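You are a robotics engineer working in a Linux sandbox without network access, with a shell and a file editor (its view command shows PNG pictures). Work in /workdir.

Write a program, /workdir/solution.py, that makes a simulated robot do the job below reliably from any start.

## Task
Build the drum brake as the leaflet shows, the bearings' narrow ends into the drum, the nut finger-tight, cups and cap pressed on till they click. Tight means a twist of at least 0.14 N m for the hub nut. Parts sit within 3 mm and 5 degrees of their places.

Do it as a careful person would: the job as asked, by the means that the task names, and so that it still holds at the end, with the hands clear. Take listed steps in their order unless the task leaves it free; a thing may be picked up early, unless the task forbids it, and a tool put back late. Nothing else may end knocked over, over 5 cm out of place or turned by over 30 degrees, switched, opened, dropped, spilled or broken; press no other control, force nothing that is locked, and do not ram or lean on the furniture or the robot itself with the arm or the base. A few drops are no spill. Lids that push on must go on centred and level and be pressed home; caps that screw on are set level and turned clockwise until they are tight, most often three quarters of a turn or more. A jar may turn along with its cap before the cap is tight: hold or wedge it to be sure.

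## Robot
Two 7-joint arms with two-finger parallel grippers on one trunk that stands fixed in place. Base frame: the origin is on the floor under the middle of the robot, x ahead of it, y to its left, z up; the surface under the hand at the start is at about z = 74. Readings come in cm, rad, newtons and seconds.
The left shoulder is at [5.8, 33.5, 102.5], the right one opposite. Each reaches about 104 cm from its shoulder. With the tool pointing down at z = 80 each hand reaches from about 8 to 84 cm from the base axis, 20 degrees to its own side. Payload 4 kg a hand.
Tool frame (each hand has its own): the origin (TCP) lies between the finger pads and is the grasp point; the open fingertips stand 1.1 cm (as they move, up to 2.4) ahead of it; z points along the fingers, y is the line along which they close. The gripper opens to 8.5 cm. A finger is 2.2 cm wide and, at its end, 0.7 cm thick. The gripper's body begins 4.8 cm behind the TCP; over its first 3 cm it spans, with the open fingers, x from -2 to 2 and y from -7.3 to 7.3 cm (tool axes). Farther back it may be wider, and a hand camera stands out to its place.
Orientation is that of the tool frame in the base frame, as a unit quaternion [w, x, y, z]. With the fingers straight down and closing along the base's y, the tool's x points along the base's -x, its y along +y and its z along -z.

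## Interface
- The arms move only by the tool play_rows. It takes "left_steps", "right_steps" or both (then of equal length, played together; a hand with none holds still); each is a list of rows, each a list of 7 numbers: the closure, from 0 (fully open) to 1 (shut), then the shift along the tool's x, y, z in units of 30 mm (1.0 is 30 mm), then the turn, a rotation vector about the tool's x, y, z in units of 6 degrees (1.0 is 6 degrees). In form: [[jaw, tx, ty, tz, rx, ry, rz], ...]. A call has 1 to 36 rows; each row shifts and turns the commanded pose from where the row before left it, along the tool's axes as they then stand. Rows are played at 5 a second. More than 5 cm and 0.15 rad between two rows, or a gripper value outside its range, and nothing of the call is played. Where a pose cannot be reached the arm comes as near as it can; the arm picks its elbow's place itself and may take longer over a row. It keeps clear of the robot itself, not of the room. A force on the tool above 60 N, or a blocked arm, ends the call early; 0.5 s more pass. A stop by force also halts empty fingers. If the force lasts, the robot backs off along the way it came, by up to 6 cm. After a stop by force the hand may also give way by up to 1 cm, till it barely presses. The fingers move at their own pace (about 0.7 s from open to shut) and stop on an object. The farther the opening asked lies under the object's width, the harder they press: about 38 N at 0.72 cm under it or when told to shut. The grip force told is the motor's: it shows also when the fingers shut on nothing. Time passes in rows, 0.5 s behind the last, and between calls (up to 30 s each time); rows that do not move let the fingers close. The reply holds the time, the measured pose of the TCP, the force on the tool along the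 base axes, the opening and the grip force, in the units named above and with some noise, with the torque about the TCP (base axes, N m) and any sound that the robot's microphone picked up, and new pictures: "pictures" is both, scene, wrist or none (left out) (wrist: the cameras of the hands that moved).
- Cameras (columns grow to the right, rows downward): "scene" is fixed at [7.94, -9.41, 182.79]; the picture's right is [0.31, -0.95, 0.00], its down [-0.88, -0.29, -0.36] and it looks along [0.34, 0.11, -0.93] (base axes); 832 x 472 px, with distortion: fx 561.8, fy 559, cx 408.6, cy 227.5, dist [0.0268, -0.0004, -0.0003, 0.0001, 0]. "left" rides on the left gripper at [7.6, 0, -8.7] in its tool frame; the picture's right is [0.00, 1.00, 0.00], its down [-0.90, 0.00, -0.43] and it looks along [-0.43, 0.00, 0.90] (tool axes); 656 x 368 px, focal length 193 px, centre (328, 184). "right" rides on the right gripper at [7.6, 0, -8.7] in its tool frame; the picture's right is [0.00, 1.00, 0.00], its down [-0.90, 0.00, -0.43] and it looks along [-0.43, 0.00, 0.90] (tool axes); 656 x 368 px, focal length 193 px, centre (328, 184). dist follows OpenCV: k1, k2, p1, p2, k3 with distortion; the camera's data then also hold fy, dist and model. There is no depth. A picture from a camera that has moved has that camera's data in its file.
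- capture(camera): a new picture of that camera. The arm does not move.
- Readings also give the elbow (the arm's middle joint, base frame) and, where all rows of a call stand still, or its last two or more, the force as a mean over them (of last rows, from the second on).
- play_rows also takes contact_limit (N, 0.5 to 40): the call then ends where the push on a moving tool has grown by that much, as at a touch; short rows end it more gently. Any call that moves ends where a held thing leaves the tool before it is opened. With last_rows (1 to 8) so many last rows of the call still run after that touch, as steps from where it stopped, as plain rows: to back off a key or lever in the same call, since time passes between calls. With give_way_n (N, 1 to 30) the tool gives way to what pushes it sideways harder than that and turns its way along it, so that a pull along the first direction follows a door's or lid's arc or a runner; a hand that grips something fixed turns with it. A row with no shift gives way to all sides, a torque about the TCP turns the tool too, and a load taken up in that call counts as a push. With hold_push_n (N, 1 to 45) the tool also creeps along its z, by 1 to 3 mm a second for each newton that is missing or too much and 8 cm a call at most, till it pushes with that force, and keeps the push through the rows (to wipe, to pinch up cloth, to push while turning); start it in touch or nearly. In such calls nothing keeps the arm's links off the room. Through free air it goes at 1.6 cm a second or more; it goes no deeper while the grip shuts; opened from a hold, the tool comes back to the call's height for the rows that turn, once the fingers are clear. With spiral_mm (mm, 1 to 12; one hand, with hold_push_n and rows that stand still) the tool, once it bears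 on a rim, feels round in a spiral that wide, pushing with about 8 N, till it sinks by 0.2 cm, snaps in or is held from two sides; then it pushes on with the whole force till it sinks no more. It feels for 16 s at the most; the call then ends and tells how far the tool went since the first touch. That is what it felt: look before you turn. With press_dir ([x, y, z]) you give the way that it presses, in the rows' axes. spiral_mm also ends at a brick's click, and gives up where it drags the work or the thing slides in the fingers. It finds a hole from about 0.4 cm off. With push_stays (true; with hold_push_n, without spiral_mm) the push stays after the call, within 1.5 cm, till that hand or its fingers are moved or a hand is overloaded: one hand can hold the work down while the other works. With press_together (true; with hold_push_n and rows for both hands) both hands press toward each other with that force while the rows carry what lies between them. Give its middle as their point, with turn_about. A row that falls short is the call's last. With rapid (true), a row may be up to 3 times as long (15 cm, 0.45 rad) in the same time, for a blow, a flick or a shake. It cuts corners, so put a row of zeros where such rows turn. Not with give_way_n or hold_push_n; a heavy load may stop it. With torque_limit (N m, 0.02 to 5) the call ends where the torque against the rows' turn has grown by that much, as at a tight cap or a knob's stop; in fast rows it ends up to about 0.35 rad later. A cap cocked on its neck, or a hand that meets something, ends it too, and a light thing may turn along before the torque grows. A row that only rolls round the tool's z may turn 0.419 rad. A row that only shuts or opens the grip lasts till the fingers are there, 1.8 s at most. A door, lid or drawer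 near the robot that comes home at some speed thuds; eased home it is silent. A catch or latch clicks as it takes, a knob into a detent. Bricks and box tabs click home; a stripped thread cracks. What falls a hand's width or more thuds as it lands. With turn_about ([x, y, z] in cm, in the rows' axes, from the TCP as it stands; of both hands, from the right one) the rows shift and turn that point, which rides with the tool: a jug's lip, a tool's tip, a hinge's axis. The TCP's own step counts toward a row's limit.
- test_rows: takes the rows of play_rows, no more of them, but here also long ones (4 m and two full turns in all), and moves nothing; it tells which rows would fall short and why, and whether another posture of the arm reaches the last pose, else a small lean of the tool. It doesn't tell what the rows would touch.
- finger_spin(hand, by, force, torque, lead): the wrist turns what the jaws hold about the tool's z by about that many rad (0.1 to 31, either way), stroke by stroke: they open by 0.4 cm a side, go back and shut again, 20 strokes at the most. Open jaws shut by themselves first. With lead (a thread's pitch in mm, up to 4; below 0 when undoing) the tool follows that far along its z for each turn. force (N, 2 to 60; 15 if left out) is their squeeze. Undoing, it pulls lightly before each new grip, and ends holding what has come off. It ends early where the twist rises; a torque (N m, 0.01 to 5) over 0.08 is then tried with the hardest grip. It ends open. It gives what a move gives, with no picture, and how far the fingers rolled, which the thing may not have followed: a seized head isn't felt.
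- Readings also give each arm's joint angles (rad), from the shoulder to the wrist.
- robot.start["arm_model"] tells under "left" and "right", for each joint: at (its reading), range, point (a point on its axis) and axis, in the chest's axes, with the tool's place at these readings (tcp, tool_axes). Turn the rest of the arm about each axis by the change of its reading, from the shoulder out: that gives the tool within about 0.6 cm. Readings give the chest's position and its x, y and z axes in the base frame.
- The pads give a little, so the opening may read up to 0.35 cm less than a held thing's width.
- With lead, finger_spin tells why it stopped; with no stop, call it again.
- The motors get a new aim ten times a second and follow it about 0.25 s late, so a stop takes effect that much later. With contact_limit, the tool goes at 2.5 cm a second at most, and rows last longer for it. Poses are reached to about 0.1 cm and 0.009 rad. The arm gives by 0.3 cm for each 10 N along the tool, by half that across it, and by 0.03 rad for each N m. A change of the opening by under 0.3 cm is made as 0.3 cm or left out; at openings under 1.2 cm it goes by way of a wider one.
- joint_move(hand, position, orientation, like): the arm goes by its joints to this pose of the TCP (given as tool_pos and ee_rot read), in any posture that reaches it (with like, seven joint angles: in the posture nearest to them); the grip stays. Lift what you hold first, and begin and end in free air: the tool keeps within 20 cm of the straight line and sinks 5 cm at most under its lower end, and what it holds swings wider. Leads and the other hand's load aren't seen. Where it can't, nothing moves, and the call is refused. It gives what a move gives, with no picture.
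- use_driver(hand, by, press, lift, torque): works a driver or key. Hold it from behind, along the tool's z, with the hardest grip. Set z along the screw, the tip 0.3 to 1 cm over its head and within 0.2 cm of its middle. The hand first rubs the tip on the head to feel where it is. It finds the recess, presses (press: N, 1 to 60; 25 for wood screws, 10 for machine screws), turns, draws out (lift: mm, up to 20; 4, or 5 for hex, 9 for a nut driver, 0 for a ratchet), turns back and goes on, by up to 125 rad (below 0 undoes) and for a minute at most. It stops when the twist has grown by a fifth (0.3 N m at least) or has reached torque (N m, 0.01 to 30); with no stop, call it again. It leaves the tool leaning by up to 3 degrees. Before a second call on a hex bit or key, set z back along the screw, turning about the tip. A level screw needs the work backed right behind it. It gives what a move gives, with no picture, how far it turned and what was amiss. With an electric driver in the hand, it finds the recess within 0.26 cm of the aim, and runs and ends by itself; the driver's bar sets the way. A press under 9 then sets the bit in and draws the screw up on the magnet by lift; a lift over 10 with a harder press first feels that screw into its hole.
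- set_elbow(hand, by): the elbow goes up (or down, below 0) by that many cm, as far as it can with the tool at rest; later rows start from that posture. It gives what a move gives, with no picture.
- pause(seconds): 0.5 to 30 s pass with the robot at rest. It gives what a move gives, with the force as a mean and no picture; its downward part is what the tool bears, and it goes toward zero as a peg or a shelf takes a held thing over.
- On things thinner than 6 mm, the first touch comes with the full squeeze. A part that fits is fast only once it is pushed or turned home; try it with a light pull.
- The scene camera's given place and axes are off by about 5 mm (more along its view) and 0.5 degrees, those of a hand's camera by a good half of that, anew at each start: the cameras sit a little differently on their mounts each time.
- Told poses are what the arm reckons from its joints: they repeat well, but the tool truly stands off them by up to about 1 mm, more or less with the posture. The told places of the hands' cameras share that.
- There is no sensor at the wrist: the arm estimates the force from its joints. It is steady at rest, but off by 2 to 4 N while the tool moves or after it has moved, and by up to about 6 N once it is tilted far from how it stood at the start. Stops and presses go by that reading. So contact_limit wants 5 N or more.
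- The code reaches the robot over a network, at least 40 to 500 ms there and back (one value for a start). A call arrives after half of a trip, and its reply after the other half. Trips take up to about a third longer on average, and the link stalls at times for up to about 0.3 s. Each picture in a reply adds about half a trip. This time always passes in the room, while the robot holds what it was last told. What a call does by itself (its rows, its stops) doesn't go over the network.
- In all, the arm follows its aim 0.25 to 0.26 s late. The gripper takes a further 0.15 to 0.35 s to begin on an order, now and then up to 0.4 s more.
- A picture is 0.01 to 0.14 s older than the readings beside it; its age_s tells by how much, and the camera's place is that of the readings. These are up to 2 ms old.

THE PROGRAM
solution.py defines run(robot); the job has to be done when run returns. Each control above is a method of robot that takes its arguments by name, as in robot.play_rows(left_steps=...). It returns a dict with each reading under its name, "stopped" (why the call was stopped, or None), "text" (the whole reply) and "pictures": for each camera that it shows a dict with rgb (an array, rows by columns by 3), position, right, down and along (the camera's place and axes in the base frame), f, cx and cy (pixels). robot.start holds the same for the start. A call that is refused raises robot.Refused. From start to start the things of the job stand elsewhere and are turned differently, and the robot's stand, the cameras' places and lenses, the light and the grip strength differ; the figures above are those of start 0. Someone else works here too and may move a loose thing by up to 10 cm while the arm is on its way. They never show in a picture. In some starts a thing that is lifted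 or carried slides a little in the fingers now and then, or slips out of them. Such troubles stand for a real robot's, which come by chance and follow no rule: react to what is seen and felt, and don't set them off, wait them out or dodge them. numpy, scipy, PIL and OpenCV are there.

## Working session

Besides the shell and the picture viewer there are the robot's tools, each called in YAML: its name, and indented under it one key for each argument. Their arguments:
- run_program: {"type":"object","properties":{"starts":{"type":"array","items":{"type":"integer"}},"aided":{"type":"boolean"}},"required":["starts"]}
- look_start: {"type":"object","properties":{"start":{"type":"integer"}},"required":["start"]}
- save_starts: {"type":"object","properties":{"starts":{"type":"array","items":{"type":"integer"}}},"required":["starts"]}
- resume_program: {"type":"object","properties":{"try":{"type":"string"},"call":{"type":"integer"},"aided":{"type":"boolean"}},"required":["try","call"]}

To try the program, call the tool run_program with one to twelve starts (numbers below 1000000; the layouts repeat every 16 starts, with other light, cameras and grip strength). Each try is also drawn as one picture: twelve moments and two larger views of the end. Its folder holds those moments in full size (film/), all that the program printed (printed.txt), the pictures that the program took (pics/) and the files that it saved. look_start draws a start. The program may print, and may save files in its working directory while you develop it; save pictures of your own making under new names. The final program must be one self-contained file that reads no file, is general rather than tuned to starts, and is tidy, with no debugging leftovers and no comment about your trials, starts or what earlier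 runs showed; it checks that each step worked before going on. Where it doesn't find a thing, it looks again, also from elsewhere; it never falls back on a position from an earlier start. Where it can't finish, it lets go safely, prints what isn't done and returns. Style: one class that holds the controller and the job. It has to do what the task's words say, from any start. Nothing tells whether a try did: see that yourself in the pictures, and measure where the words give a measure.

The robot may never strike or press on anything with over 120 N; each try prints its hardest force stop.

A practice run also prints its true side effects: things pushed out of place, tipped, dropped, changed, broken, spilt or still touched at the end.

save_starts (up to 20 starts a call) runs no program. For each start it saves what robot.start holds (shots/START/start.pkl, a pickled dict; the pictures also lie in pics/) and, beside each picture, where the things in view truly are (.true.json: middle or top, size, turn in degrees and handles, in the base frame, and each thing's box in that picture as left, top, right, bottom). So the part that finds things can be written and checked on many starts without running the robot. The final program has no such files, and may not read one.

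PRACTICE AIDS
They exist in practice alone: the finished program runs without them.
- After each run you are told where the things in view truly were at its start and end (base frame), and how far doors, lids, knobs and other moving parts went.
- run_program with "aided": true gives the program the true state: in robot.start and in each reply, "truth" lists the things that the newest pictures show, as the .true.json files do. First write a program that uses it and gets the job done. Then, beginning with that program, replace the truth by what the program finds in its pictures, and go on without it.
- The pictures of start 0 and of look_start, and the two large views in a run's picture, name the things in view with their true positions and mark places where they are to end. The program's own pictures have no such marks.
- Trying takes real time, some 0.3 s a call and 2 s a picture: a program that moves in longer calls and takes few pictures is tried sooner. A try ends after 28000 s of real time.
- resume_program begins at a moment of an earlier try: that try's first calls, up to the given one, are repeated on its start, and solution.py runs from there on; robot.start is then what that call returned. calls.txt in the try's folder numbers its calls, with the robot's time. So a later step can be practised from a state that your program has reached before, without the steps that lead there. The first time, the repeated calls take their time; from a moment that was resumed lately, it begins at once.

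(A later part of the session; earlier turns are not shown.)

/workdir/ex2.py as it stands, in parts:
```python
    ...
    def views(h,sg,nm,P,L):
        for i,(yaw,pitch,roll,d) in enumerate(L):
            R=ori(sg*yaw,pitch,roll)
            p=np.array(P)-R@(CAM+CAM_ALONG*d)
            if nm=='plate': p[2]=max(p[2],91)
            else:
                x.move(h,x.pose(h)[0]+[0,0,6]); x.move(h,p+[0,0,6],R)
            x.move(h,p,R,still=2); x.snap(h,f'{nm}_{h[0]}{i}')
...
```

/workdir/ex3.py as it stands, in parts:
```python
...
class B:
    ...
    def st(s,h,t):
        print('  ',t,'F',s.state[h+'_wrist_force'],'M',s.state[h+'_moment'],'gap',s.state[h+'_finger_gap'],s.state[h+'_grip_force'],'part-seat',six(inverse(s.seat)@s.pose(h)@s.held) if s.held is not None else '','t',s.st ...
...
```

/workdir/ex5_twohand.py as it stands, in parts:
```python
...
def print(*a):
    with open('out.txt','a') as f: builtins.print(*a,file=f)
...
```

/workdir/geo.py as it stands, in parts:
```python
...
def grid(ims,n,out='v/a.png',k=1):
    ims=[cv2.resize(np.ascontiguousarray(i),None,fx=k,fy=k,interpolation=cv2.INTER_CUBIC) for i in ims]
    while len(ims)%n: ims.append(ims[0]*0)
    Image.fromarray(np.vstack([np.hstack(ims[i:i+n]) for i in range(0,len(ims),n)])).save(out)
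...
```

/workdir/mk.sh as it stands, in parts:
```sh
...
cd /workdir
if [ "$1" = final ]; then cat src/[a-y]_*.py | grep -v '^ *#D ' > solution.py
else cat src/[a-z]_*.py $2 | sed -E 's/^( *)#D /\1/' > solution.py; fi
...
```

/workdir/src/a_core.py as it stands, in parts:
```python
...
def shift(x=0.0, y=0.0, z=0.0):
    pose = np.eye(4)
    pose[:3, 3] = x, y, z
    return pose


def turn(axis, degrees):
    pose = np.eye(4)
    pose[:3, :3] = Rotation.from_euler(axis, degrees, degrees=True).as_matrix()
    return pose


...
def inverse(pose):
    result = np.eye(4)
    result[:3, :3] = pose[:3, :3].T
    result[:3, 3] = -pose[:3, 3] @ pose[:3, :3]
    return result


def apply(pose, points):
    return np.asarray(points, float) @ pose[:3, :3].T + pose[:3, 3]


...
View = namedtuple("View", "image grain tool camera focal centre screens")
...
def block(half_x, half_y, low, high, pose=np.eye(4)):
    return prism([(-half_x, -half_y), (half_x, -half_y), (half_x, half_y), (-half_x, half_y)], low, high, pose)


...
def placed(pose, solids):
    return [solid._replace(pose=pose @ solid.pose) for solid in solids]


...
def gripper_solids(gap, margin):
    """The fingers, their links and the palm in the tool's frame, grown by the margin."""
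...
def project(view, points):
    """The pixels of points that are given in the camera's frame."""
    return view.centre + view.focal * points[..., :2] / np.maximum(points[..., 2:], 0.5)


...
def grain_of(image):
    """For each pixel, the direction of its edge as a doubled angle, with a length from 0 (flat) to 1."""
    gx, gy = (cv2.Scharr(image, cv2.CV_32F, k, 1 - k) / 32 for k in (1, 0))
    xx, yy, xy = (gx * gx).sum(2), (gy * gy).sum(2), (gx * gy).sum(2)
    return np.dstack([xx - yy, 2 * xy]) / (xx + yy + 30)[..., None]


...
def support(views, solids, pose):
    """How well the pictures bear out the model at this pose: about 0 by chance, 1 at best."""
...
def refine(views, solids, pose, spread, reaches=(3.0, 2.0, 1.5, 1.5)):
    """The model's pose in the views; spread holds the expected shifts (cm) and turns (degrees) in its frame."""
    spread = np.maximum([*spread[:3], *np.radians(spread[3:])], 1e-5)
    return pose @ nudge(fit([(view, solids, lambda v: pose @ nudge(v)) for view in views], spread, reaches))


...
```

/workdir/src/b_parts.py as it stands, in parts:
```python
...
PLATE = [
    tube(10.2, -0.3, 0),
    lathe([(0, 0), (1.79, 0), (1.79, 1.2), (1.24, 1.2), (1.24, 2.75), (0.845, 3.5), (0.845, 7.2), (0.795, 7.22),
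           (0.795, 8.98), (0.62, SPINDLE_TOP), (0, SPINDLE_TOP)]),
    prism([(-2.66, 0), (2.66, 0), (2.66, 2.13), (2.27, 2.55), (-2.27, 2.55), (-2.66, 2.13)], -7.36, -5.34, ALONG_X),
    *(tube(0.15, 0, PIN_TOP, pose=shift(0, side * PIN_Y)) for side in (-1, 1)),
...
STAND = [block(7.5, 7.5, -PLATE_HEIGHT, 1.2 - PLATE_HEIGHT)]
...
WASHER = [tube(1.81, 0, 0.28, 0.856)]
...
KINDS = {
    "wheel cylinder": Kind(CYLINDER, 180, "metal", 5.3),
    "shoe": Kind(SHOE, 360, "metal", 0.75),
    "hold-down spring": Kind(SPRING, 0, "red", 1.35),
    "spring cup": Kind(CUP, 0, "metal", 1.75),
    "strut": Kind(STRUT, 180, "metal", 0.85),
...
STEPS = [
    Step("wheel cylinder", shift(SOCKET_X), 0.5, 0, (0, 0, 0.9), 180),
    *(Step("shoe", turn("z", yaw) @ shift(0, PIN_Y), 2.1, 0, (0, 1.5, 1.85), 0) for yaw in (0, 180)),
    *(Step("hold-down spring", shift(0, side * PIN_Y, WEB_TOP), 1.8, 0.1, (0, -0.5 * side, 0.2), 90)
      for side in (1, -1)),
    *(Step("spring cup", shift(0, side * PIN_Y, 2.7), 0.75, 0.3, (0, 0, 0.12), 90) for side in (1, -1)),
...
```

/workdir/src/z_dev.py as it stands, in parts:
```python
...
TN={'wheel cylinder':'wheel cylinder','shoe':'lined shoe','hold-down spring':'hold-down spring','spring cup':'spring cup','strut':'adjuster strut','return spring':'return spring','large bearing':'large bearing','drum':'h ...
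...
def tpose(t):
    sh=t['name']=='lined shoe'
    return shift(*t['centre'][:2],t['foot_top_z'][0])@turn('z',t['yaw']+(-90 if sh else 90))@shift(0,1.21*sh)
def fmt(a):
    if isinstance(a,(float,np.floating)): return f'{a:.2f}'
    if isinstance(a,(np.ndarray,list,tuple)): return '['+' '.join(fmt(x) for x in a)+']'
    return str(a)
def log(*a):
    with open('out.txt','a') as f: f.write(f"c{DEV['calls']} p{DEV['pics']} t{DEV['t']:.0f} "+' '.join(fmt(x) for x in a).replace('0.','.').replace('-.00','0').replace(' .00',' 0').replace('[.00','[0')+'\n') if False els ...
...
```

run_program:
  starts: [0,1,2,3,5,7]
  aided: true

```text
start 0: the program ran to its end; ended at 90 s after 42 calls; force stops 0; side effects: none; picture: runs/013_start0/film.png
truly, at the start (base frame, cm): wheel cylinder middle [39.5, -9.4, 75.8], turned -76.0 degrees; lined shoe middle [54.0, 18.6, 75.5], turned 86.0 degrees; hold-down spring middle [39.8, 8.1, 74.5], turned -81.0 degrees; lined shoe middle [51.7, 31.3, 75.5], turned 73.0 degrees; hold-down spring middle [34.3, 6.8, 74.5], turned -65.0 degrees; adjuster strut middle [32.0, 27.8, 74.8], turned -109.0 degrees; return spring middle [39.4, 19.0, 74.6], turned -86.0 degrees; large bearing middle [33.4, -22.0, 74.7], turned -86.0 degrees; hub drum middle [55.9, -21.2, 77.3], turned -87.0 degrees; small bearing middle [40.6, -24.5, 74.6], turned -88.0 degrees; thrust washer middle [41.4, -38.0, 75.3], turned -117.0 degrees; spring cup middle [43.0, -2.0, 74.4], turned -60.0 degrees; spring cup middle [39.9, -15.6, 74.4], turned -88.0 degrees; hub nut middle [34.8, -32.0, 74.6], turned -75.0 degrees; grease cap middle [52.3, -41.2, 75.9], turned -101.0 degrees; washer rest middle [41.4, -38.0, 74.6], turned -117.0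 degrees
truly, at the end (base frame, cm): wheel cylinder middle [39.5, -9.4, 75.8], turned -76.0 degrees; lined shoe middle [54.0, 18.6, 75.5], turned 86.0 degrees; hold-down spring middle [39.8, 8.1, 74.5], turned -81.0 degrees; lined shoe middle [51.7, 31.3, 75.5], turned 73.0 degrees; hold-down spring middle [34.3, 6.8, 74.5], turned -65.0 degrees; adjuster strut middle [32.0, 27.8, 74.8], turned -109.0 degrees; return spring middle [39.4, 19.0, 74.6], turned -86.0 degrees; large bearing middle [33.4, -22.0, 74.7], turned -86.0 degrees; hub drum middle [55.9, -21.2, 77.3], turned -87.0 degrees; small bearing middle [40.6, -24.5, 74.6], turned -88.0 degrees; thrust washer middle [41.4, -38.0, 75.3], turned -117.0 degrees; spring cup middle [43.0, -2.0, 74.4], turned -60.0 degrees; spring cup middle [39.9, -15.6, 74.4], turned -88.0 degrees; hub nut middle [34.8, -32.0, 74.6], turned -75.0 degrees; grease cap middle [52.3, -41.2, 75.9], turned -101.0 degrees; washer rest middle [41.4, -38.0, 74.6], turned -117.0 degrees

start 1: the program ran to its end; ended at 102 s after 42 calls; force stops 0; side effects: none; picture: runs/013_start1/film.png
truly, at the start (base frame, cm): wheel cylinder middle [30.6, -11.4, 75.8], turned -92.0 degrees; lined shoe middle [50.7, 18.7, 75.5], turned 121.0 degrees; hold-down spring middle [40.1, 17.2, 74.5], turned -85.0 degrees; lined shoe middle [67.6, 31.9, 75.5], turned 78.0 degrees; hold-down spring middle [42.6, 7.7, 74.5], turned -122.0 degrees; adjuster strut middle [33.5, 20.4, 74.8], turned -83.0 degrees; return spring middle [47.3, 35.6, 74.6], turned -90.0 degrees; large bearing middle [33.8, -21.2, 74.7], turned -98.0 degrees; hub drum middle [49.9, -17.3, 77.3], turned -98.0 degrees; small bearing middle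 [35.1, -29.4, 74.6], turned -86.0 degrees; thrust washer middle [50.2, -36.0, 75.3], turned -89.0 degrees; spring cup middle [39.0, 7.0, 74.4], turned -86.0 degrees; spring cup middle [37.3, 0.9, 74.4], turned -123.0 degrees; hub nut middle [45.0, -35.0, 74.6], turned -125.0 degrees; grease cap middle [60.7, -40.5, 75.9], turned -61.0 degrees; washer rest middle [50.2, -36.0, 74.6], turned -89.0 degrees
truly, at the end (base frame, cm): wheel cylinder middle [30.6, -11.4, 75.8], turned -92.0 degrees; lined shoe middle [50.7, 18.7, 75.5], turned 121.0 degrees; hold-down spring middle [40.1, 17.2, 74.5], turned -85.0 degrees; lined shoe middle [67.6, 31.9, 75.5], turned 78.0 degrees; hold-down spring middle [42.6, 7.7, 74.5], turned -122.0 degrees; adjuster strut middle [33.5, 20.4, 74.8], turned -83.0 degrees; return spring middle [47.3, 35.6, 74.6], turned -90.0 degrees; large bearing middle [33.8, -21.2, 74.7], turned -98.0 degrees; hub drum middle [49.9, -17.3, 77.3], turned -98.0 degrees; small bearing middle [35.1, -29.4, 74.6], turned -86.0 degrees; thrust washer middle [50.2, -36.0, 75.3], turned -89.0 degrees; spring cup middle [39.0, 7.0, 74.4], turned -86.0 degrees; spring cup middle [37.3, 0.9, 74.4], turned -123.0 degrees; hub nut middle [45.0, -35.0, 74.6], turned -125.0 degrees; grease cap middle [60.7, -40.5, 75.9], turned -61.0 degrees; washer rest middle [50.2, -36.0, 74.6], turned -89.0 degrees

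start 2: the program ran to its end; ended at 104 s after 42 calls; force stops 0; side effects: none; picture: runs/013_start2/film.png
truly, at the start (base frame, cm): wheel cylinder middle [30.8, -12.2, 75.8], turned -83.0 degrees; lined shoe middle [60.2, 15.6, 75.5], turned 85.0 degrees; hold-down spring middle [44.0, 11.4, 74.5], turned -55.0 degrees; lined shoe middle [52.8, 28.4, 75.5], turned 59.0 degrees; hold-down spring middle [34.1, 9.3, 74.5], turned -123.0 degrees; adjuster strut middle [31.3, 26.4, 74.8], turned -99.0 degrees; return spring middle [39.2, 29.7, 74.6], turned -78.0 degrees; large bearing middle [38.4, -21.5, 74.7], turned -60.0 degrees; hub drum middle [54.3, -17.0, 77.3], turned -96.0 degrees; small bearing middle [31.4, -19.2, 74.6], turned -95.0 degrees; thrust washer middle [39.9, -41.5, 75.3], turned -65.0 degrees; spring cup middle [41.1, 2.9, 74.4], turned -120.0 degrees; spring cup middle [40.5, 8.8, 74.4], turned -83.0 degrees; hub nut middle [38.9, -31.7, 74.6], turned -112.0 degrees; grease cap middle [64.6, -40.9, 75.9], turned -112.0 degrees
truly, at the end (base frame, cm): wheel cylinder middle [30.8, -12.2, 75.8], turned -83.0 degrees; lined shoe middle [60.2, 15.6, 75.5], turned 85.0 degrees; hold-down spring middle [44.0, 11.4, 74.5], turned -55.0 degrees; lined shoe middle [52.8, 28.4, 75.5], turned 59.0 degrees; hold-down spring middle [34.1, 9.3, 74.5], turned -123.0 degrees; adjuster strut middle [31.3, 26.4, 74.8], turned -99.0 degrees; return spring middle [39.2, 29.7, 74.6], turned -78.0 degrees; large bearing middle [38.4, -21.5, 74.7], turned -60.0 degrees; hub drum middle [54.3, -17.0, 77.3], turned -96.0 degrees; small bearing middle [31.4, -19.2, 74.6], turned -95.0 degrees; thrust washer middle [39.9, -41.5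, 75.3], turned -65.0 degrees; spring cup middle [41.1, 2.9, 74.4], turned -120.0 degrees; spring cup middle [40.5, 8.8, 74.4], turned -83.0 degrees; hub nut middle [38.9, -31.7, 74.6], turned -112.0 degrees; grease cap middle [64.6, -40.9, 75.9], turned -112.0 degrees; washer rest middle [39.9, -41.5, 74.6], turned -65.0 degrees

start 3: the program ran to its end; ended at 92 s after 42 calls; force stops 0; side effects: none; picture: runs/013_start3/film.png
truly, at the start (base frame, cm): wheel cylinder middle [41.4, -19.8, 75.8], turned -58.0 degrees; lined shoe middle [64.8, 21.0, 75.5], turned 83.0 degrees; hold-down spring middle [36.1, 2.7, 74.5], turned -81.0 degrees; lined shoe middle [52.6, 33.4, 75.5], turned 106.0 degrees; hold-down spring middle [31.9, -5.6, 74.5], turned -88.0 degrees; adjuster strut middle [35.0, 24.7, 74.8], turned -84.0 degrees; return spring middle [39.6, 16.0, 74.6], turned -97.0 degrees; large bearing middle [41.3, -28.5, 74.7], turned -103.0 degrees; hub drum middle [62.2, -20.5, 77.3], turned -85.0 degrees; small bearing middle [34.2, -26.5, 74.6], turned -90.0 degrees; thrust washer middle [50.7, -35.0, 75.3], turned -66.0 degrees; spring cup middle [39.3, -13.6, 74.4], turned -93.0 degrees; spring cup middle [43.9, -7.3, 74.4], turned -66.0 degrees; hub nut middle [37.2, -34.5, 74.6], turned -117.0 degrees; grease cap middle [67.8, -37.4, 75.9], turned -83.0 degrees; washer rest middle [50.7, -35.0, 74.6], turned -66.0 degrees
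truly, at the end (base frame, cm): wheel cylinder middle [41.4, -19.8, 75.8], turned -58.0 degrees; lined shoe middle [64.8, 21.0, 75.5], turned 83.0 degrees; hold-down spring middle [36.1, 2.7, 74.5], turned -81.0 degrees; lined shoe middle [52.6, 33.4, 75.5], turned 106.0 degrees; hold-down spring middle [31.9, -5.6, 74.5], turned -88.0 degrees; adjuster strut middle [35.0, 24.7, 74.8], turned -84.0 degrees; return spring middle [39.6, 16.0, 74.6], turned -97.0 degrees; large bearing middle [41.3, -28.5, 74.7], turned -103.0 degrees; hub drum middle [62.2, -20.5, 77.3], turned -85.0 degrees; small bearing middle [34.2, -26.5, 74.6], turned -90.0 degrees; thrust washer middle [50.7, -35.0, 75.3], turned -66.0 degrees; spring cup middle [39.3, -13.6, 74.4], turned -93.0 degrees; spring cup middle [43.9, -7.3, 74.4], turned -66.0 degrees; hub nut middle [37.2, -34.5, 74.6], turned -117.0 degrees; grease cap middle [67.8, -37.4, 75.9], turned -83.0 degrees; washer rest middle [50.7, -35.0, 74.6], turned -66.0 degrees

start 5: the program ran to its end; ended at 90 s after 42 calls; force stops 0; side effects: none; picture: runs/013_start5/film.png
truly, at the start (base frame, cm): wheel cylinder middle [42.4, -19.0, 75.8], turned -128.0 degrees; lined shoe middle [54.2, 19.4, 75.5], turned 80.0 degrees; hold-down spring middle [38.5, 11.4, 74.5], turned -108.0 degrees; lined shoe middle [68.4, 31.7, 75.5], turned 67.0 degrees; hold-down spring middle [43.6, -2.2, 74.5], turned -71.0 degrees; adjuster strut middle [34.1, 31.6, 74.8], turned -70.0 degrees; return spring middle [52.0, 33.6, 74.6], turned -56.0 degrees; large bearing middle [44.4, -29.8, 74.7], turned -87.0 degrees; hub drum middle [58.9, -18.4, 77.3], turned -91.0 degrees; small bearing middle [35.2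, -25.1, 74.6], turned -74.0 degrees; thrust washer middle [56.2, -44.0, 75.3], turned -118.0 degrees; spring cup middle [31.9, -0.6, 74.4], turned -107.0 degrees; spring cup middle [38.1, 6.1, 74.4], turned -56.0 degrees; hub nut middle [45.2, -39.1, 74.6], turned -83.0 degrees; grease cap middle [54.5, -36.4, 75.9], turned -110.0 degrees
truly, at the end (base frame, cm): wheel cylinder middle [42.4, -19.0, 75.8], turned -128.0 degrees; lined shoe middle [54.2, 19.4, 75.5], turned 80.0 degrees; hold-down spring middle [38.5, 11.4, 74.5], turned -108.0 degrees; lined shoe middle [68.4, 31.7, 75.5], turned 67.0 degrees; hold-down spring middle [43.6, -2.2, 74.5], turned -71.0 degrees; adjuster strut middle [34.1, 31.6, 74.8], turned -70.0 degrees; return spring middle [52.0, 33.6, 74.6], turned -56.0 degrees; large bearing middle [44.4, -29.8, 74.7], turned -87.0 degrees; hub drum middle [58.9, -18.4, 77.3], turned -91.0 degrees; small bearing middle [35.2, -25.1, 74.6], turned -74.0 degrees; thrust washer middle [56.2, -44.0, 75.3], turned -118.0 degrees; spring cup middle [31.9, -0.6, 74.4], turned -107.0 degrees; spring cup middle [38.1, 6.1, 74.4], turned -56.0 degrees; hub nut middle [45.2, -39.1, 74.6], turned -83.0 degrees; grease cap middle [54.5, -36.4, 75.9], turned -110.0 degrees; washer rest middle [56.2, -44.0, 74.6], turned -118.0 degrees

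start 7: the program ran to its end; ended at 92 s after 42 calls; force stops 0; side effects: none; picture: runs/013_start7/film.png
truly, at the start (base frame, cm): wheel cylinder middle [32.5, -12.6, 75.8], turned -122.0 degrees; lined shoe middle [56.8, 17.1, 75.5], turned 87.0 degrees; hold-down spring middle [33.6, 15.5, 74.5], turned -120.0 degrees; lined shoe middle [51.4, 28.1, 75.5], turned 80.0 degrees; hold-down spring middle [29.9, 9.7, 74.5], turned -107.0 degrees; adjuster strut middle [33.2, 31.7, 74.8], turned -63.0 degrees; return spring middle [40.6, 28.1, 74.6], turned -90.0 degrees; large bearing middle [35.1, -22.2, 74.7], turned -73.0 degrees; hub drum middle [51.5, -21.3, 77.3], turned -101.0 degrees; small bearing middle [34.1, -30.0, 74.6], turned -88.0 degrees; thrust washer middle [42.2, -39.3, 75.3], turned -113.0 degrees; spring cup middle [47.8, -7.4, 74.4], turned -106.0 degrees; spring cup middle [38.4, 0.5, 74.4], turned -127.0 degrees; hub nut middle [33.4, -39.9, 74.6], turned -85.0 degrees; grease cap middle [55.5, -39.3, 75.9], turned -85.0 degrees; washer rest middle [42.2, -39.3, 74.6], turned -113.0 degrees
truly, at the end (base frame, cm): wheel cylinder middle [32.5, -12.6, 75.8], turned -122.0 degrees; lined shoe middle [56.8, 17.1, 75.5], turned 87.0 degrees; hold-down spring middle [33.6, 15.5, 74.5], turned -120.0 degrees; lined shoe middle [51.4, 28.1, 75.5], turned 80.0 degrees; hold-down spring middle [29.9, 9.7, 74.5], turned -107.0 degrees; adjuster strut middle [33.2, 31.7, 74.8], turned -63.0 degrees; return spring middle [40.6, 28.1, 74.6], turned -90.0 degrees; large bearing middle [35.1, -22.2, 74.7], turned -73.0 degrees; hub drum middle [51.5, -21.3, 77.3], turned -101.0 degrees; small bearing middle [34.1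, -30.0, 74.6], turned -88.0 degrees; thrust washer middle [42.2, -39.3, 75.3], turned -113.0 degrees; spring cup middle [47.8, -7.4, 74.4], turned -106.0 degrees; spring cup middle [38.4, 0.5, 74.4], turned -127.0 degrees; hub nut middle [33.4, -39.9, 74.6], turned -85.0 degrees; grease cap middle [55.5, -39.3, 75.9], turned -85.0 degrees; washer rest middle [42.2, -39.3, 74.6], turned -113.0 degrees
```

```bash
cd /workdir; for d in runs/013_*; do echo $d; grep -E "plate|calibrated|END" $d/out.txt; grep SURVEY $d/out.txt | cut -c1-60; done
cat > lib.py <<'E'
import pickle,json,glob,time,re,sys
from geo import grid,gam,Image
def log(*a): print(' '.join(fmt(x) for x in a))
src=''.join(open(f).read() for f in sorted(glob.glob('src/[a-y]_*.py')))
exec(compile(re.sub(r'(?m)^( *)#D ',r'\1',src) if '-D' in sys.argv else src,'solution_src','exec'))
_d=open('src/z_dev.py').read();exec(_d[:_d.index('def log(')])
def rundir(run,start): return glob.glob(f'runs/{run:03d}_start{start}')[0]
def recs(run,start): return pickle.load(open(rundir(run,start)+'/views.pkl','rb'))
def rgb_of(run,start,r): return np.array(Image.open(f"{rundir(run,start)}/pics/{r['call']:03d}_{r['hand']}.png").convert('RGB'))
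def mkview(run,start,r):
    im=cv2.GaussianBlur(rgb_of(run,start,r).astype(np.float32),(0,0),.5)
    return View(im,grain_of(im),r['tool'],r['camera'],r['focal'],r['centre'],placed(r['tool'],gripper_solids(r['gap'],.08)))
def rec(run,start,call,hand=None): return [r for r in recs(run,start) if r['call']==call and hand in(None,r['hand'])][0]
def brake_of(r):
    P=r['plates'][r['hand']];return placed(P,PLATE+STAND)+[s for st in STEPS[:r['built']] for s in placed(P@st.seat,KINDS[st.name].solids)]
def start_truth(n):
    T={}
    for f in glob.glob(f'shots/{n%16}/pics/000_*.true.json'):
        for t in json.load(open(f))['things']: T[t['name'],tuple(t['centre'])]=t
    return list(T.values())
E
cat > t2.py <<'E'
from lib import *
run=int(sys.argv[1])
for d in sorted(glob.glob(f'runs/{run:03d}_*')):
    n=int(d.split('start')[1]);T=start_truth(n);print('start',n);cur={}
    for l in open(d+'/out.txt'):
        m=re.search(r'cand (.*) (\S+) (\S+) \[(.*)\]',l)
        if m:
            name=m[1];x,y,a=map(float,m[4].split());t=min(T,key=lambda t:np.linalg.norm(tpose(t)[:2,3]-(x,y))+(t['name']=='washer rest'));e=np.linalg.norm(tpose(t)[:2,3]-(x,y))
            good=t['name']==TN[name] and e<1
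            if good or float(m[2])*float(m[3])>.15: cur.setdefault(name,[]).append(f"{'*' if good else t['name'][:5] if e<3 else '-'}{m[2][1:]}x{m[3][1:]}"+(f'(e{e:.1f})' if good and e>.2 else ''))
        if 'SURVEY' in l: print('  ',' | '.join(k[:7]+' '+' '.join(v) for k,v in cur.items()));cur={}
E
python3 t2.py 13
```

```text
runs/013_start0
c3 p1 t5 plate 0.57 [54.16 3.09 79.00 0.00 0.00 0.00]
c13 p6 t27 calibrated left 0.75 [8.05 0.02 -8.90 -19.95 -20.14 88.43] [54.07 3.06 79.06 0.00 0.00 0.01]
c24 p11 t51 calibrated right 0.75 [7.87 0.12 -9.06 -19.65 -19.64 88.17] [53.91 3.02 78.95 0.00 0.00 0.03]
c42 p19 t90 END cpu 19.18
c33 p15 t67 SURVEY missing [] spring cup[42.82 -1.98 0.00] |
c42 p19 t90 SURVEY missing [] spring cup[39.73 -15.50 0.00] 
runs/013_start1
c3 p1 t6 plate 0.62 [53.75 3.41 79.00 0.00 0.00 0.00]
c13 p6 t30 calibrated left 0.76 [7.55 0.05 -8.86 -19.71 -20.29 88.38] [54.04 3.11 78.94 0.00 0.00 0.07]
c24 p11 t57 calibrated right 0.76 [7.31 -0.10 -8.46 -20.30 -20.14 88.31] [54.02 2.99 79.00 -0.00 0.00 -0.11]
c42 p19 t102 END cpu 19.39
c33 p15 t76 SURVEY missing [] spring cup[38.99 7.07 -0.00] |
c42 p19 t102 SURVEY missing [] shoe[50.12 19.83 31.42] | sma
runs/013_start2
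c3 p1 t7 plate 0.57 [54.09 3.00 79.00 0.00 0.00 0.00]
c13 p6 t31 calibrated left 0.76 [7.54 0.00 -8.39 -19.68 -19.71 88.40] [53.98 3.07 79.03 0.00 0.00 0.09]
c24 p11 t59 calibrated right 0.71 [8.05 -0.08 -9.33 -20.00 -20.29 88.41] [53.99 3.05 79.06 0.00 0.00 0.02]
c42 p19 t104 END cpu 18.12
c33 p15 t79 SURVEY missing [] small bearing[31.43 -19.18 0.0
c42 p19 t104 SURVEY missing [] small bearing[31.38 -19.28 -0
runs/013_start3
c3 p1 t5 plate 0.58 [54.25 3.25 79.00 0.00 0.00 0.00]
c13 p6 t27 calibrated left 0.76 [7.97 -0.22 -9.24 -19.97 -19.97 88.01] [54.01 3.05 79.06 -0.00 0.00 -0.03]
c24 p11 t52 calibrated right 0.75 [7.68 -0.00 -8.43 -20.12 -19.98 88.61] [53.97 3.06 79.07 0.00 0.00 0.04]
c42 p19 t92 END cpu 19.65
c33 p15 t69 SURVEY missing [] spring cup[43.93 -7.29 0.00] |
c42 p19 t92 SURVEY missing [hold-down spring] spring cup[39.
runs/013_start5
c3 p1 t6 plate 0.62 [53.75 3.00 79.00 0.00 0.00 0.00]
c13 p6 t27 calibrated left 0.76 [7.52 0.00 -8.81 -20.32 -20.10 88.46] [54.00 2.99 79.04 0.00 0.00 0.06]
c24 p11 t51 calibrated right 0.69 [7.62 0.22 -8.36 -20.14 -20.04 88.44] [53.97 3.04 79.05 -0.00 0.00 -0.14]
c42 p19 t90 END cpu 18.99
c33 p15 t67 SURVEY missing [] small bearing[35.29 -25.11 -0.
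c42 p19 t90 SURVEY missing [] small bearing[35.15 -25.09 -0.
runs/013_start7
c3 p1 t5 plate 0.51 [54.25 2.91 79.00 0.00 0.00 0.00]
c13 p6 t27 calibrated left 0.68 [7.59 0.24 -8.64 -19.65 -19.63 88.39] [53.97 3.04 78.96 -0.00 0.00 0.39]
c24 p11 t52 calibrated right 0.74 [7.54 0.14 -8.18 -20.14 -20.38 88.60] [53.98 3.06 79.09 -0.00 0.00 -0.07]
c42 p19 t92 END cpu 20.43
c33 p15 t68 SURVEY missing [] small bearing[34.20 -30.07 -0.
c42 p19 t92 SURVEY missing [] drum[51.49 -21.36 -10.90] | sm
start 0
   wheel c *.73x.42 | shoe *.85x.72 *.84x.72 | hold-do *.88x.64 *.83x.61 | spring  *.97x.75 *.96x.67 -.77x.23 -.64x.37 wheel.63x.24 | strut *.94x.64 | return  *.70x.55 | large b thrus.70x.46 *.67x.78 | drum *.96x.75 | small b *.91x.76 thrus.83x.63 large.75x.49 | washer small.89x.50 *.88x.74 large.77x.59 hub n.59x.36 | nut *.86x.71 wheel.69x.28 wheel.64x.29 | cap *.74x.74 greas.60x.27
   wheel c *.79x.56 | shoe *.87x.79 *.78x.79(e0.3) | hold-do *.00x.59 *.99x.60 | spring  *.99x.80 *.73x.78 -.73x.43 -.70x.38 | strut *.83x.71 | return  *.82x.69 | large b *.84x.85 thrus.68x.50 small.64x.60 | drum *.96x.76 | small b *.98x.81 thrus.88x.72 large.80x.53 -.61x.26 | washer small.99x.74 *.89x.76 large.79x.54 -.62x.26 -.60x.27 | nut *.81x.78 sprin.75x.42 wheel.65x.26 | cap *.83x.79
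start 1
   wheel c *.86x.57 | shoe *.85x.77 *.63x.66 | hold-do *.95x.66 *.94x.67 | spring  *.98x.79 *.96x.76 -.84x.34 wheel.70x.23 wheel.69x.28 -.66x.33 | strut *.87x.76 | return  *.86x.69 | large b small.77x.56 *.64x.80 thrus.62x.47 | drum *.85x.74 | small b *.98x.77 thrus.77x.64 large.72x.46 -.57x.33 hub n.53x.32 | washer small.97x.72 *.91x.70 large.78x.54 hub n.54x.36 | nut *.91x.78 wheel.70x.27 wheel.70x.35 sprin.59x.32 | cap *.73x.75
   wheel c *.97x.58 | shoe *.86x.84 *.62x.56(e0.5) | hold-do *.98x.48(e0.2) *.96x.70 | spring  *.98x.69 wheel.70x.27 -.70x.45 -.69x.33 | strut *.90x.72 -.47x.37 | return  *.81x.65 | large b *.76x.86 small.67x.55 -.63x.24 thrus.61x.45 -.53x.36 | drum *.82x.79 | small b *.98x.74 thrus.88x.71 large.82x.57 hub n.64x.39 | washer small.96x.70 *.92x.73 large.82x.54 hub n.65x.35 | nut *.84x.80 sprin.80x.51 wheel.73x.31 wheel.72x.42 | cap *.82x.77
start 2
   wheel c *.88x.54 | shoe *.88x.79 *.74x.79 | hold-do *.92x.69 *.87x.66 | spring  *.98x.75 *.97x.77 wheel.72x.21 wheel.72x.26 -.67x.31 | strut *.81x.72 -.48x.37 | return  *.80x.67 | large b thrus.72x.49 *.60x.79 small.58x.57 | drum *.91x.72 | small b *.93x.82 thrus.84x.59 large.78x.47 hub n.64x.56 | washer small.94x.61 large.85x.58 *.85x.70 hub n.67x.52 | nut *.87x.71 wheel.71x.30 wheel.67x.33 | cap *.75x.73
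   wheel c *.90x.58 | shoe *.76x.82 *.66x.83 -.65x.25 | hold-do *.98x.70 *.98x.74 | spring  *.96x.73 *.91x.77 wheel.70x.39 -.69x.37 | strut *.81x.69 -.49x.33 | return  *.74x.69 | large b thrus.77x.50 *.71x.84 small.69x.59 -.63x.25 -.56x.30 | drum *.91x.75 | small b *.97x.75 thrus.90x.71 large.87x.69 hub n.61x.48 | washer small.98x.69 *.91x.73 large.89x.59 -.63x.26 hub n.60x.33 | nut *.89x.77 sprin.82x.48 sprin.79x.49 wheel.73x.45 wheel.72x.38 | cap *.78x.71
start 3
   wheel c *.75x.53 | shoe *.81x.76 *.80x.75 | hold-do *.97x.71 *.93x.72 | spring  *.99x.81 *.98x.75 -.81x.21 | strut *.91x.76 -.58x.31 | return  *.78x.69 | large b small.69x.60 *.64x.80 thrus.54x.51 | drum *.98x.79 | small b *.93x.76 thrus.71x.63 hub n.65x.43 -.64x.29 | washer small.98x.68 *.92x.70 hub n.67x.39 large.62x.52 | nut *.84x.75 -.66x.25 | cap *.86x.72
   wheel c *.85x.63 | shoe *.77x.73 *.75x.75 | hold-do *.58x.48 *.46x.25 | spring  *.97x.84 *.90x.72 -.72x.28 -.67x.23 | strut *.85x.71 -.47x.33 | return  *.75x.71 | large b *.78x.85 -.64x.25 small.63x.55 | drum *.98x.78 | small b *.96x.72 thrus.89x.64 large.85x.64 hub n.60x.37 greas.59x.27 | washer small.96x.70 *.93x.73 large.83x.56 hub n.59x.36 | nut *.79x.83 sprin.79x.49 | cap *.79x.75
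start 5
   wheel c *.78x.53 | shoe *.87x.70 *.63x.64 | hold-do *.97x.66 *.84x.55 | spring  *.98x.80 *.98x.76 -.82x.37 -.77x.35 | strut *.91x.71 | return  *.83x.62 | large b small.77x.65 thrus.66x.43 *.60x.81 | drum *.86x.63 | small b *.94x.85 thrus.78x.65 large.73x.59 -.61x.27 | washer small.95x.71 large.82x.59 *.79x.63 | nut *.89x.74 | cap *.83x.71
   wheel c *.79x.54 | shoe *.88x.80 *.65x.74 | hold-do *.00x.62 *.96x.52 | spring  *.99x.72 -.73x.37 -.68x.31 | strut *.88x.72 | return  *.85x.62 | large b small.74x.63 *.74x.80 thrus.66x.47 greas.55x.29 | drum *.93x.67 | small b *.95x.83 large.89x.78 thrus.87x.68 hub n.64x.44 -.63x.29 | washer small.96x.69 *.88x.65 large.88x.65 hub n.64x.31 -.61x.29 | nut *.85x.70 sprin.75x.47 | cap *.83x.75
start 7
   wheel c *.90x.51 | shoe *.88x.68 *.79x.69 | hold-do *.98x.62 *.95x.64 | spring  *.97x.74 *.90x.76 -.81x.26 -.80x.49 | strut *.85x.70 | return  *.90x.65 | large b small.83x.60 thrus.67x.37 *.58x.75 | drum *.91x.69 | small b *.95x.77 thrus.82x.56 hub n.71x.38 large.64x.46 | washer small.94x.71 *.87x.61 hub n.73x.37 large.70x.52 -.66x.23 | nut *.79x.73 wheel.71x.27 wheel.65x.26 | cap *.76x.66
   wheel c *.90x.59 | shoe *.80x.74 *.78x.74 | hold-do *.00x.64 *.95x.65 | spring  *.89x.75 -.77x.35 -.71x.31 wheel.63x.27 | strut *.87x.67 | return  *.72x.65 | large b *.79x.84 small.75x.56 thrus.70x.46 | drum *.99x.73 | small b *.95x.76 thrus.83x.71 large.82x.59 hub n.69x.36 wheel.61x.25 | washer small.97x.69 *.85x.72 large.83x.56 hub n.67x.34 -.64x.25 wheel.61x.26 | nut *.80x.71 sprin.78x.37 wheel.69x.37 wheel.69x.36 | cap *.74x.74
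```

```bash
cd /workdir && cat > t3.py <<'E'
from lib import *
R=recs(13,3);print([(r['call'],r['by'][1]) for r in R])
grid([gam(rgb_of(13,3,R[i])) for i in (11,12,13,14)],2)
grid([np.array(Image.open(f'shots/{n}/pics/000_scene.png').convert('RGB'))[:300,200:680] for n in range(1,13)],4,'v/b.png',.7)
E
python3 t3.py; for d in runs/013_*; do grep -o "washer\[[^]]*\]" $d/out.txt | tr '\n' ' '; done
```

```text
[(3, 'set_up'), (5, 'set_up'), (7, 'set_up'), (9, 'set_up'), (11, 'set_up'), (13, 'set_up'), (16, 'set_up'), (18, 'set_up'), (20, 'set_up'), (22, 'set_up'), (24, 'set_up'), (26, 'build'), (28, 'build'), (31, 'build'), (33, 'build'), (35, 'build'), (37, 'build'), (40, 'build'), (42, 'build')]
washer[41.30 -37.95 -26.23] washer[41.29 -37.95 -27.16] washer[50.25 -36.15 0.47] washer[50.27 -36.11 0.03] washer[39.96 -41.45 25.75] washer[39.93 -41.65 -62.29] washer[50.68 -34.97 23.40] washer[50.66 -35.02 24.96] washer[56.24 -44.00 -72.05] washer[56.20 -43.97 67.94] washer[42.25 -39.43 34.50] washer[42.15 -39.41 -20.52] Traceback (most recent call last):
  File "/workdir/t3.py", line 3, in <module>
    grid([gam(rgb_of(13,3,R[i])) for i in (11,12,13,14)],2)
              ~~~~~~^^^^^^^^^^^
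  File "/workdir/lib.py", line 9, in rgb_of
    def rgb_of(run,start,r): return np.array(Image.open(f"{rundir(run,start)}/pics/{r['call']:03d}_{r['hand']}.png").convert('RGB'))
                                             ~~~~~~~~~~^^^^^^^^^^^^^^^^^^^^^^^^^^^^^^^^^^^^^^^^^^^^^^^^^^^^^^^^^^^^^
    fp = builtins.open(filename, "rb")
FileNotFoundError: [Errno 2] No such file or directory: 'runs/013_start3/pics/026_right.png'
```

View /workdir/v/a.png

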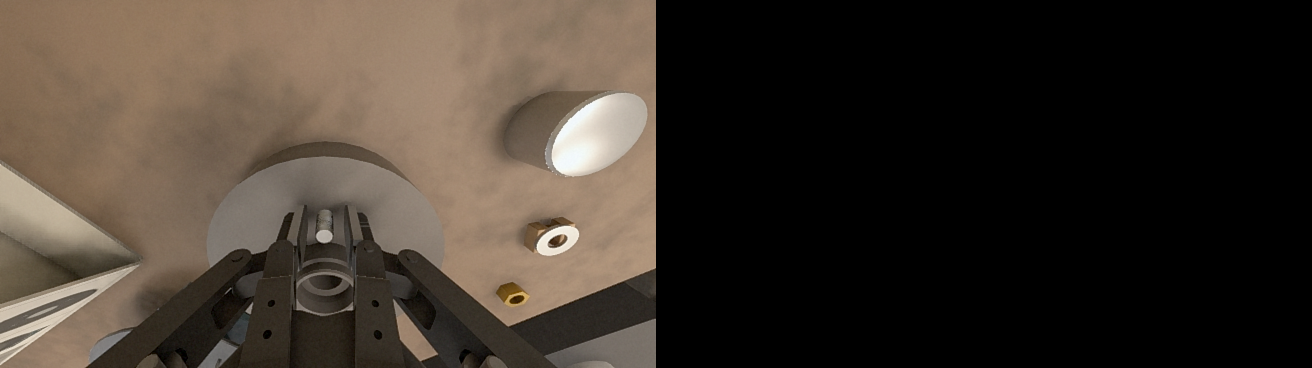

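View /workdir/v/b.png

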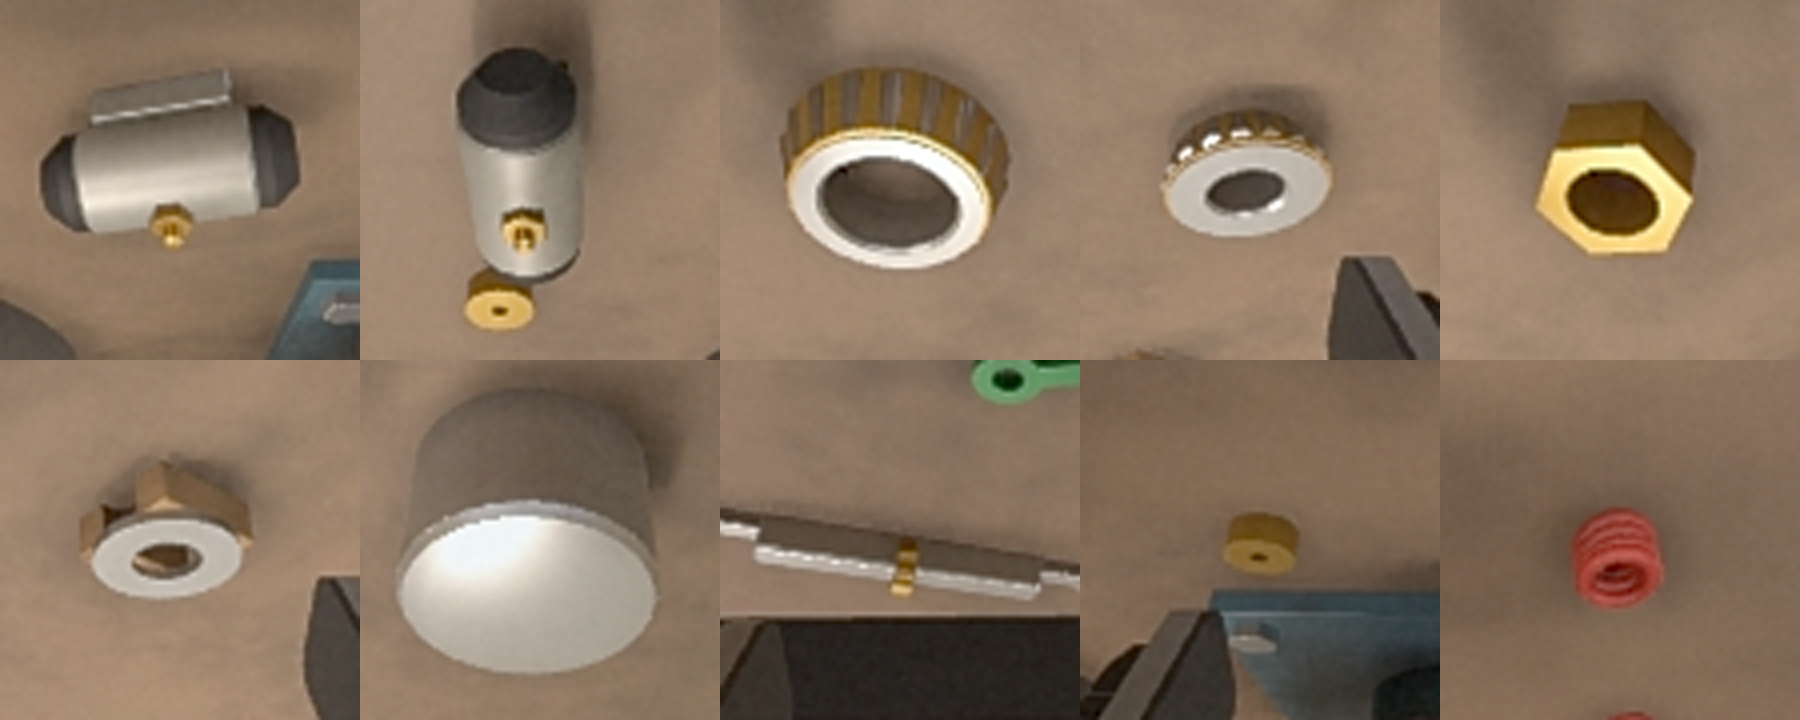

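```bash
cd /workdir && ls runs/013_start3/pics | grep png | tr '\n' ' '; ls runs/004_start0/pics | grep -c png; ls runs/004_start0/pics | grep png | tr '\n' ' '; tail -3 runs/004_start0/calls.txt; cat runs/013_start3/pics/003_left.json
```

```text
000_left.png 000_right.png 000_scene.png 003_left.png 006_left.png 009_left.png 012_left.png 015_left.png 017_left.png 022_right.png 025_right.png 027_right.png 030_right.png 032_right.png 035_right.png 038_right.png 042_left.png 044_left.png 047_left.png 049_left.png 053_right.png 056_right.png 111
000_left.png 000_right.png 000_scene.png 004_left.png 006_left.png 009_left.png 011_left.png 014_left.png 018_right.png 021_right.png 023_right.png 026_right.png 028_right.png 031_right.png 034_right.png 039_right.png 043_right.png 047_right.png 051_right.png 057_left.png 060_left.png 064_left.png 068_left.png 072_left.png 076_left.png 080_left.png 083_left.png 087_left.png 091_left.png 095_left.png 098_left.png 102_left.png 106_left.png 108_left.png 112_left.png 116_left.png 120_left.png 122_left.png 127_left.png 130_left.png 133_left.png 137_left.png 140_left.png 144_left.png 148_left.png 152_left.png 154_left.png 158_left.png 162_left.png 165_left.png 168_left.png 175_left.png 178_left.png 180_left.png 184_left.png 187_left.png 191_left.png 193_left.png 201_left.png 203_left.png 205_left.png 210_left.png 213_left.png 216_left.png 221_left.png 224_left.png 226_left.png 230_left.png 234_left.png 237_left.png 241_left.png 246_right.png 248_right.png 252_right.png 255_right.png 259_right.png 261_right.png 265_right.png 269_right.png 271_right.png 275_right.png 278_right.png 283_right.png 287_right.png 290_right.png 292_right.png 296_right.png 300_right.png 303_right.png 307_right.png 310_right.png 312_right.png 316_right.png 320_right.png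 323_right.png 327_right.png 330_right.png 333_right.png 337_right.png 340_right.png 343_right.png 346_right.png 349_right.png 352_right.png 356_right.png 358_right.png 360_right.png 364_right.png 367_right.png 370_right.png 378_right.png 330 724.6 s play_rows
331 725.4 s play_rows
332 729.4 s play_rows
{"position": [37.43, 9.9, 110.75], "right": [-0.002, 1.0, 0.001], "down": [0.9023, 0.0013, 0.4312], "along": [0.4312, 0.0018, -0.9023], "f": 192.7, "cx": 328.0, "cy": 184.0, "age_s": 0.025}
```

```bash
cd /workdir && python3 - <<'E'
s=open('lib.py').read()
a=s.index('def rgb_of');b=s.index('def mkview')
s=s[:a]+'''def rgb_of(run,start,r):
    d=rundir(run,start);N=sorted({int(f.split('/')[-1].split('_')[0]) for f in glob.glob(d+'/pics/*.png')})
    return np.array(Image.open(f"{d}/pics/{N[r['pic']]:03d}_{r['hand']}.png").convert('RGB'))
'''+s[b:]
open('lib.py','w').write(s)
E
python3 t3.py >/dev/null
```

```text
(no output)
```

View /workdir/v/a.png

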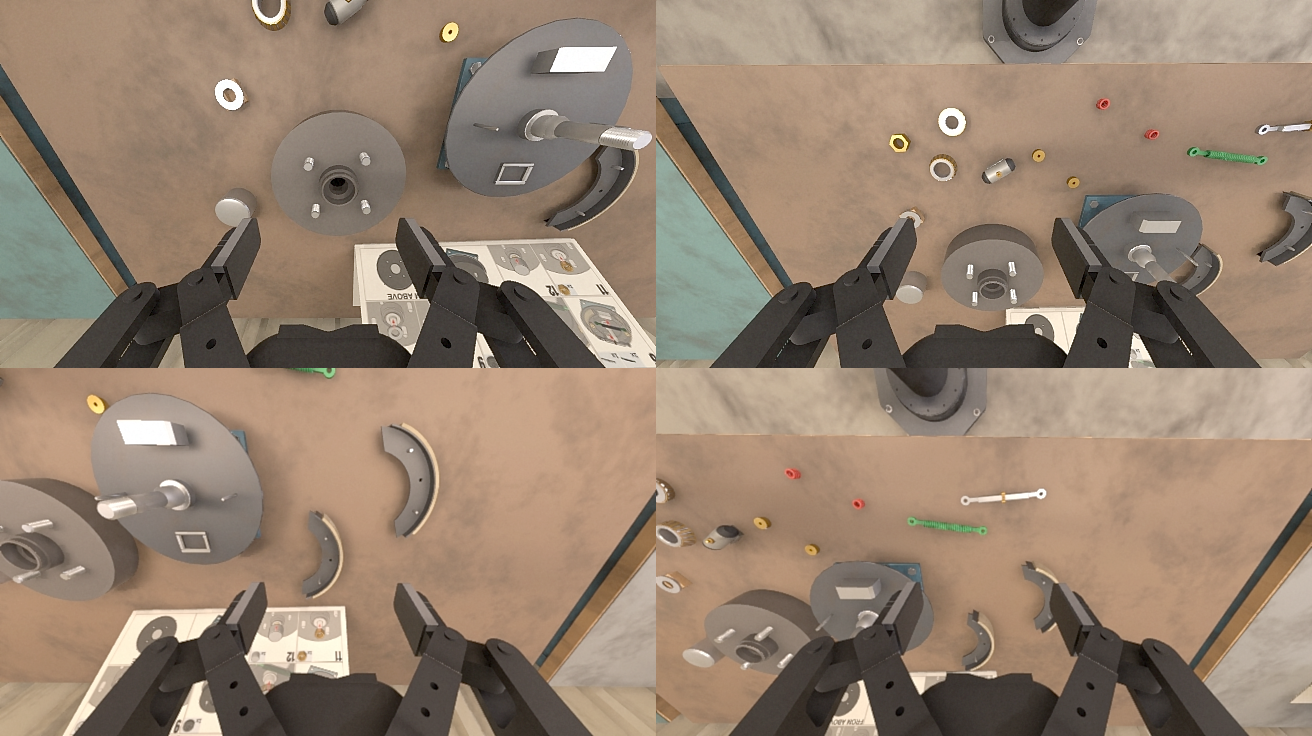

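View /workdir/v/b.png

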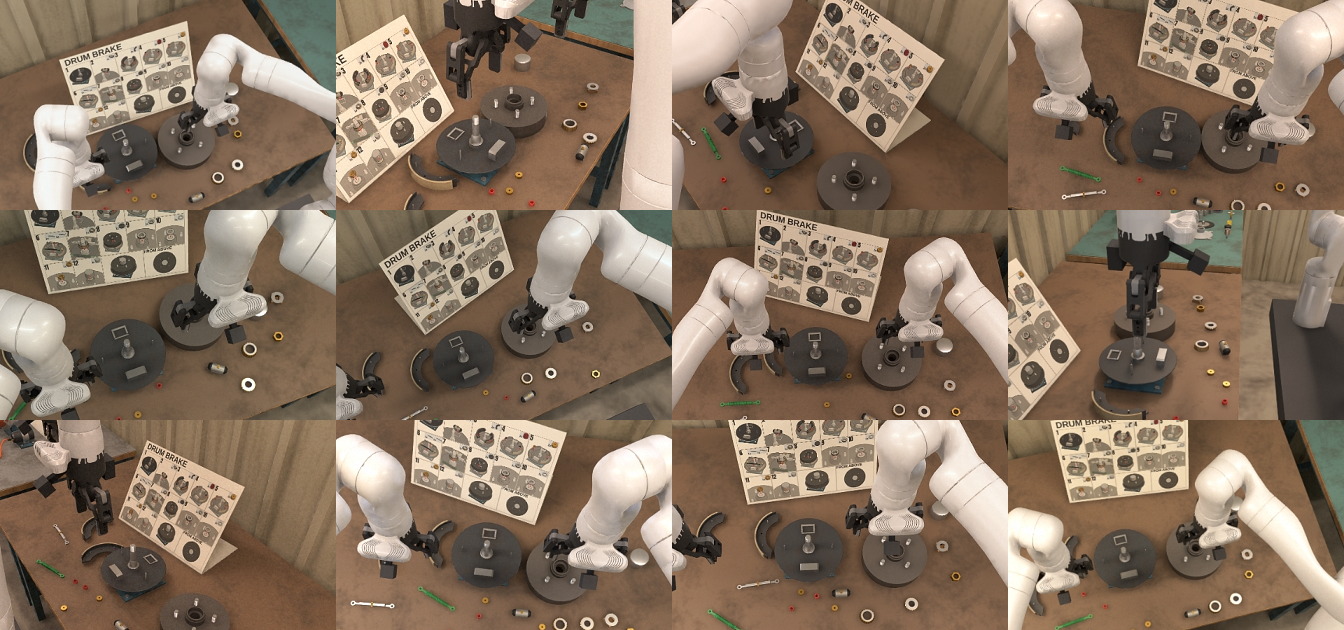

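```bash
cd /workdir && cat > t3.py <<'E'
from lib import *
R=recs(13,3);r=R[13]
def rayof(r,u,v): return r['camera'][:3,3],r['camera'][:3,:3]@[(u-327.5)/r['focal'],(v-183.5)/r['focal'],1]
for u,v in((133,243),(345,238)):
    p,d=rayof(r,u,v);c=p+d*(74-p[2])/d[2];print(c)
    if u==133: c0=c
p,d=rayof(r,72,367);print(p+d*(c0[1]-p[1])/d[1])
ims=[]
for n in (0,1,2,3,5,7):
    t=[t for t in start_truth(n) if t['name']=='thrust washer'][0];P=tpose(t)
    for i in (11,12,17,18):
        r=recs(13,n)[i];v=mkview(13,n,r);c=project(v,apply(inverse(v.camera),P[:3,3]))
        im=cv2.resize(cv2.getRectSubPix(gam(rgb_of(13,n,r)),(50,50),tuple(c)),None,fx=4,fy=4,interpolation=cv2.INTER_CUBIC)
        ims.append(im)
grid(ims,8)
V=[(mkview(13,n,recs(13,n)[i]),tpose([t for t in start_truth(n) if t['name']=='thrust washer'][0])) for n in (0,1,2,3,5,7) for i in (11,12,17,18)]
V=[(v,refine([v],WASHER,P,(.1,.1,.01,0,0,0))) for v,P in V]
for ax in (0,90):
  for a,b in((1.5,1.6),(1.6,1.5)):
    print(ax,a,b,[round(np.mean([support([v],WASHER+[block(w/2,b,-1.2,0,turn('z',ax)@shift(s*(a-w/2))) for s in(-1,1)],P) for v,P in V]),3) for w in(.6,.8,1,1.2,1.4)])
E
python3 t3.py
```

```text
[ 78.1  -17.77  74.  ]
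[76.32 25.35 74.  ]
[ 89.02 -17.77  89.4 ]
0 1.5 1.6 [np.float64(0.586), np.float64(0.586), np.float64(0.548), np.float64(0.541), np.float64(0.537)]
0 1.6 1.5 [np.float64(0.573), np.float64(0.578), np.float64(0.561), np.float64(0.526), np.float64(0.513)]
90 1.5 1.6 [np.float64(0.593), np.float64(0.592), np.float64(0.582), np.float64(0.564), np.float64(0.561)]
90 1.6 1.5 [np.float64(0.63), np.float64(0.629), np.float64(0.632), np.float64(0.605), np.float64(0.597)]
```

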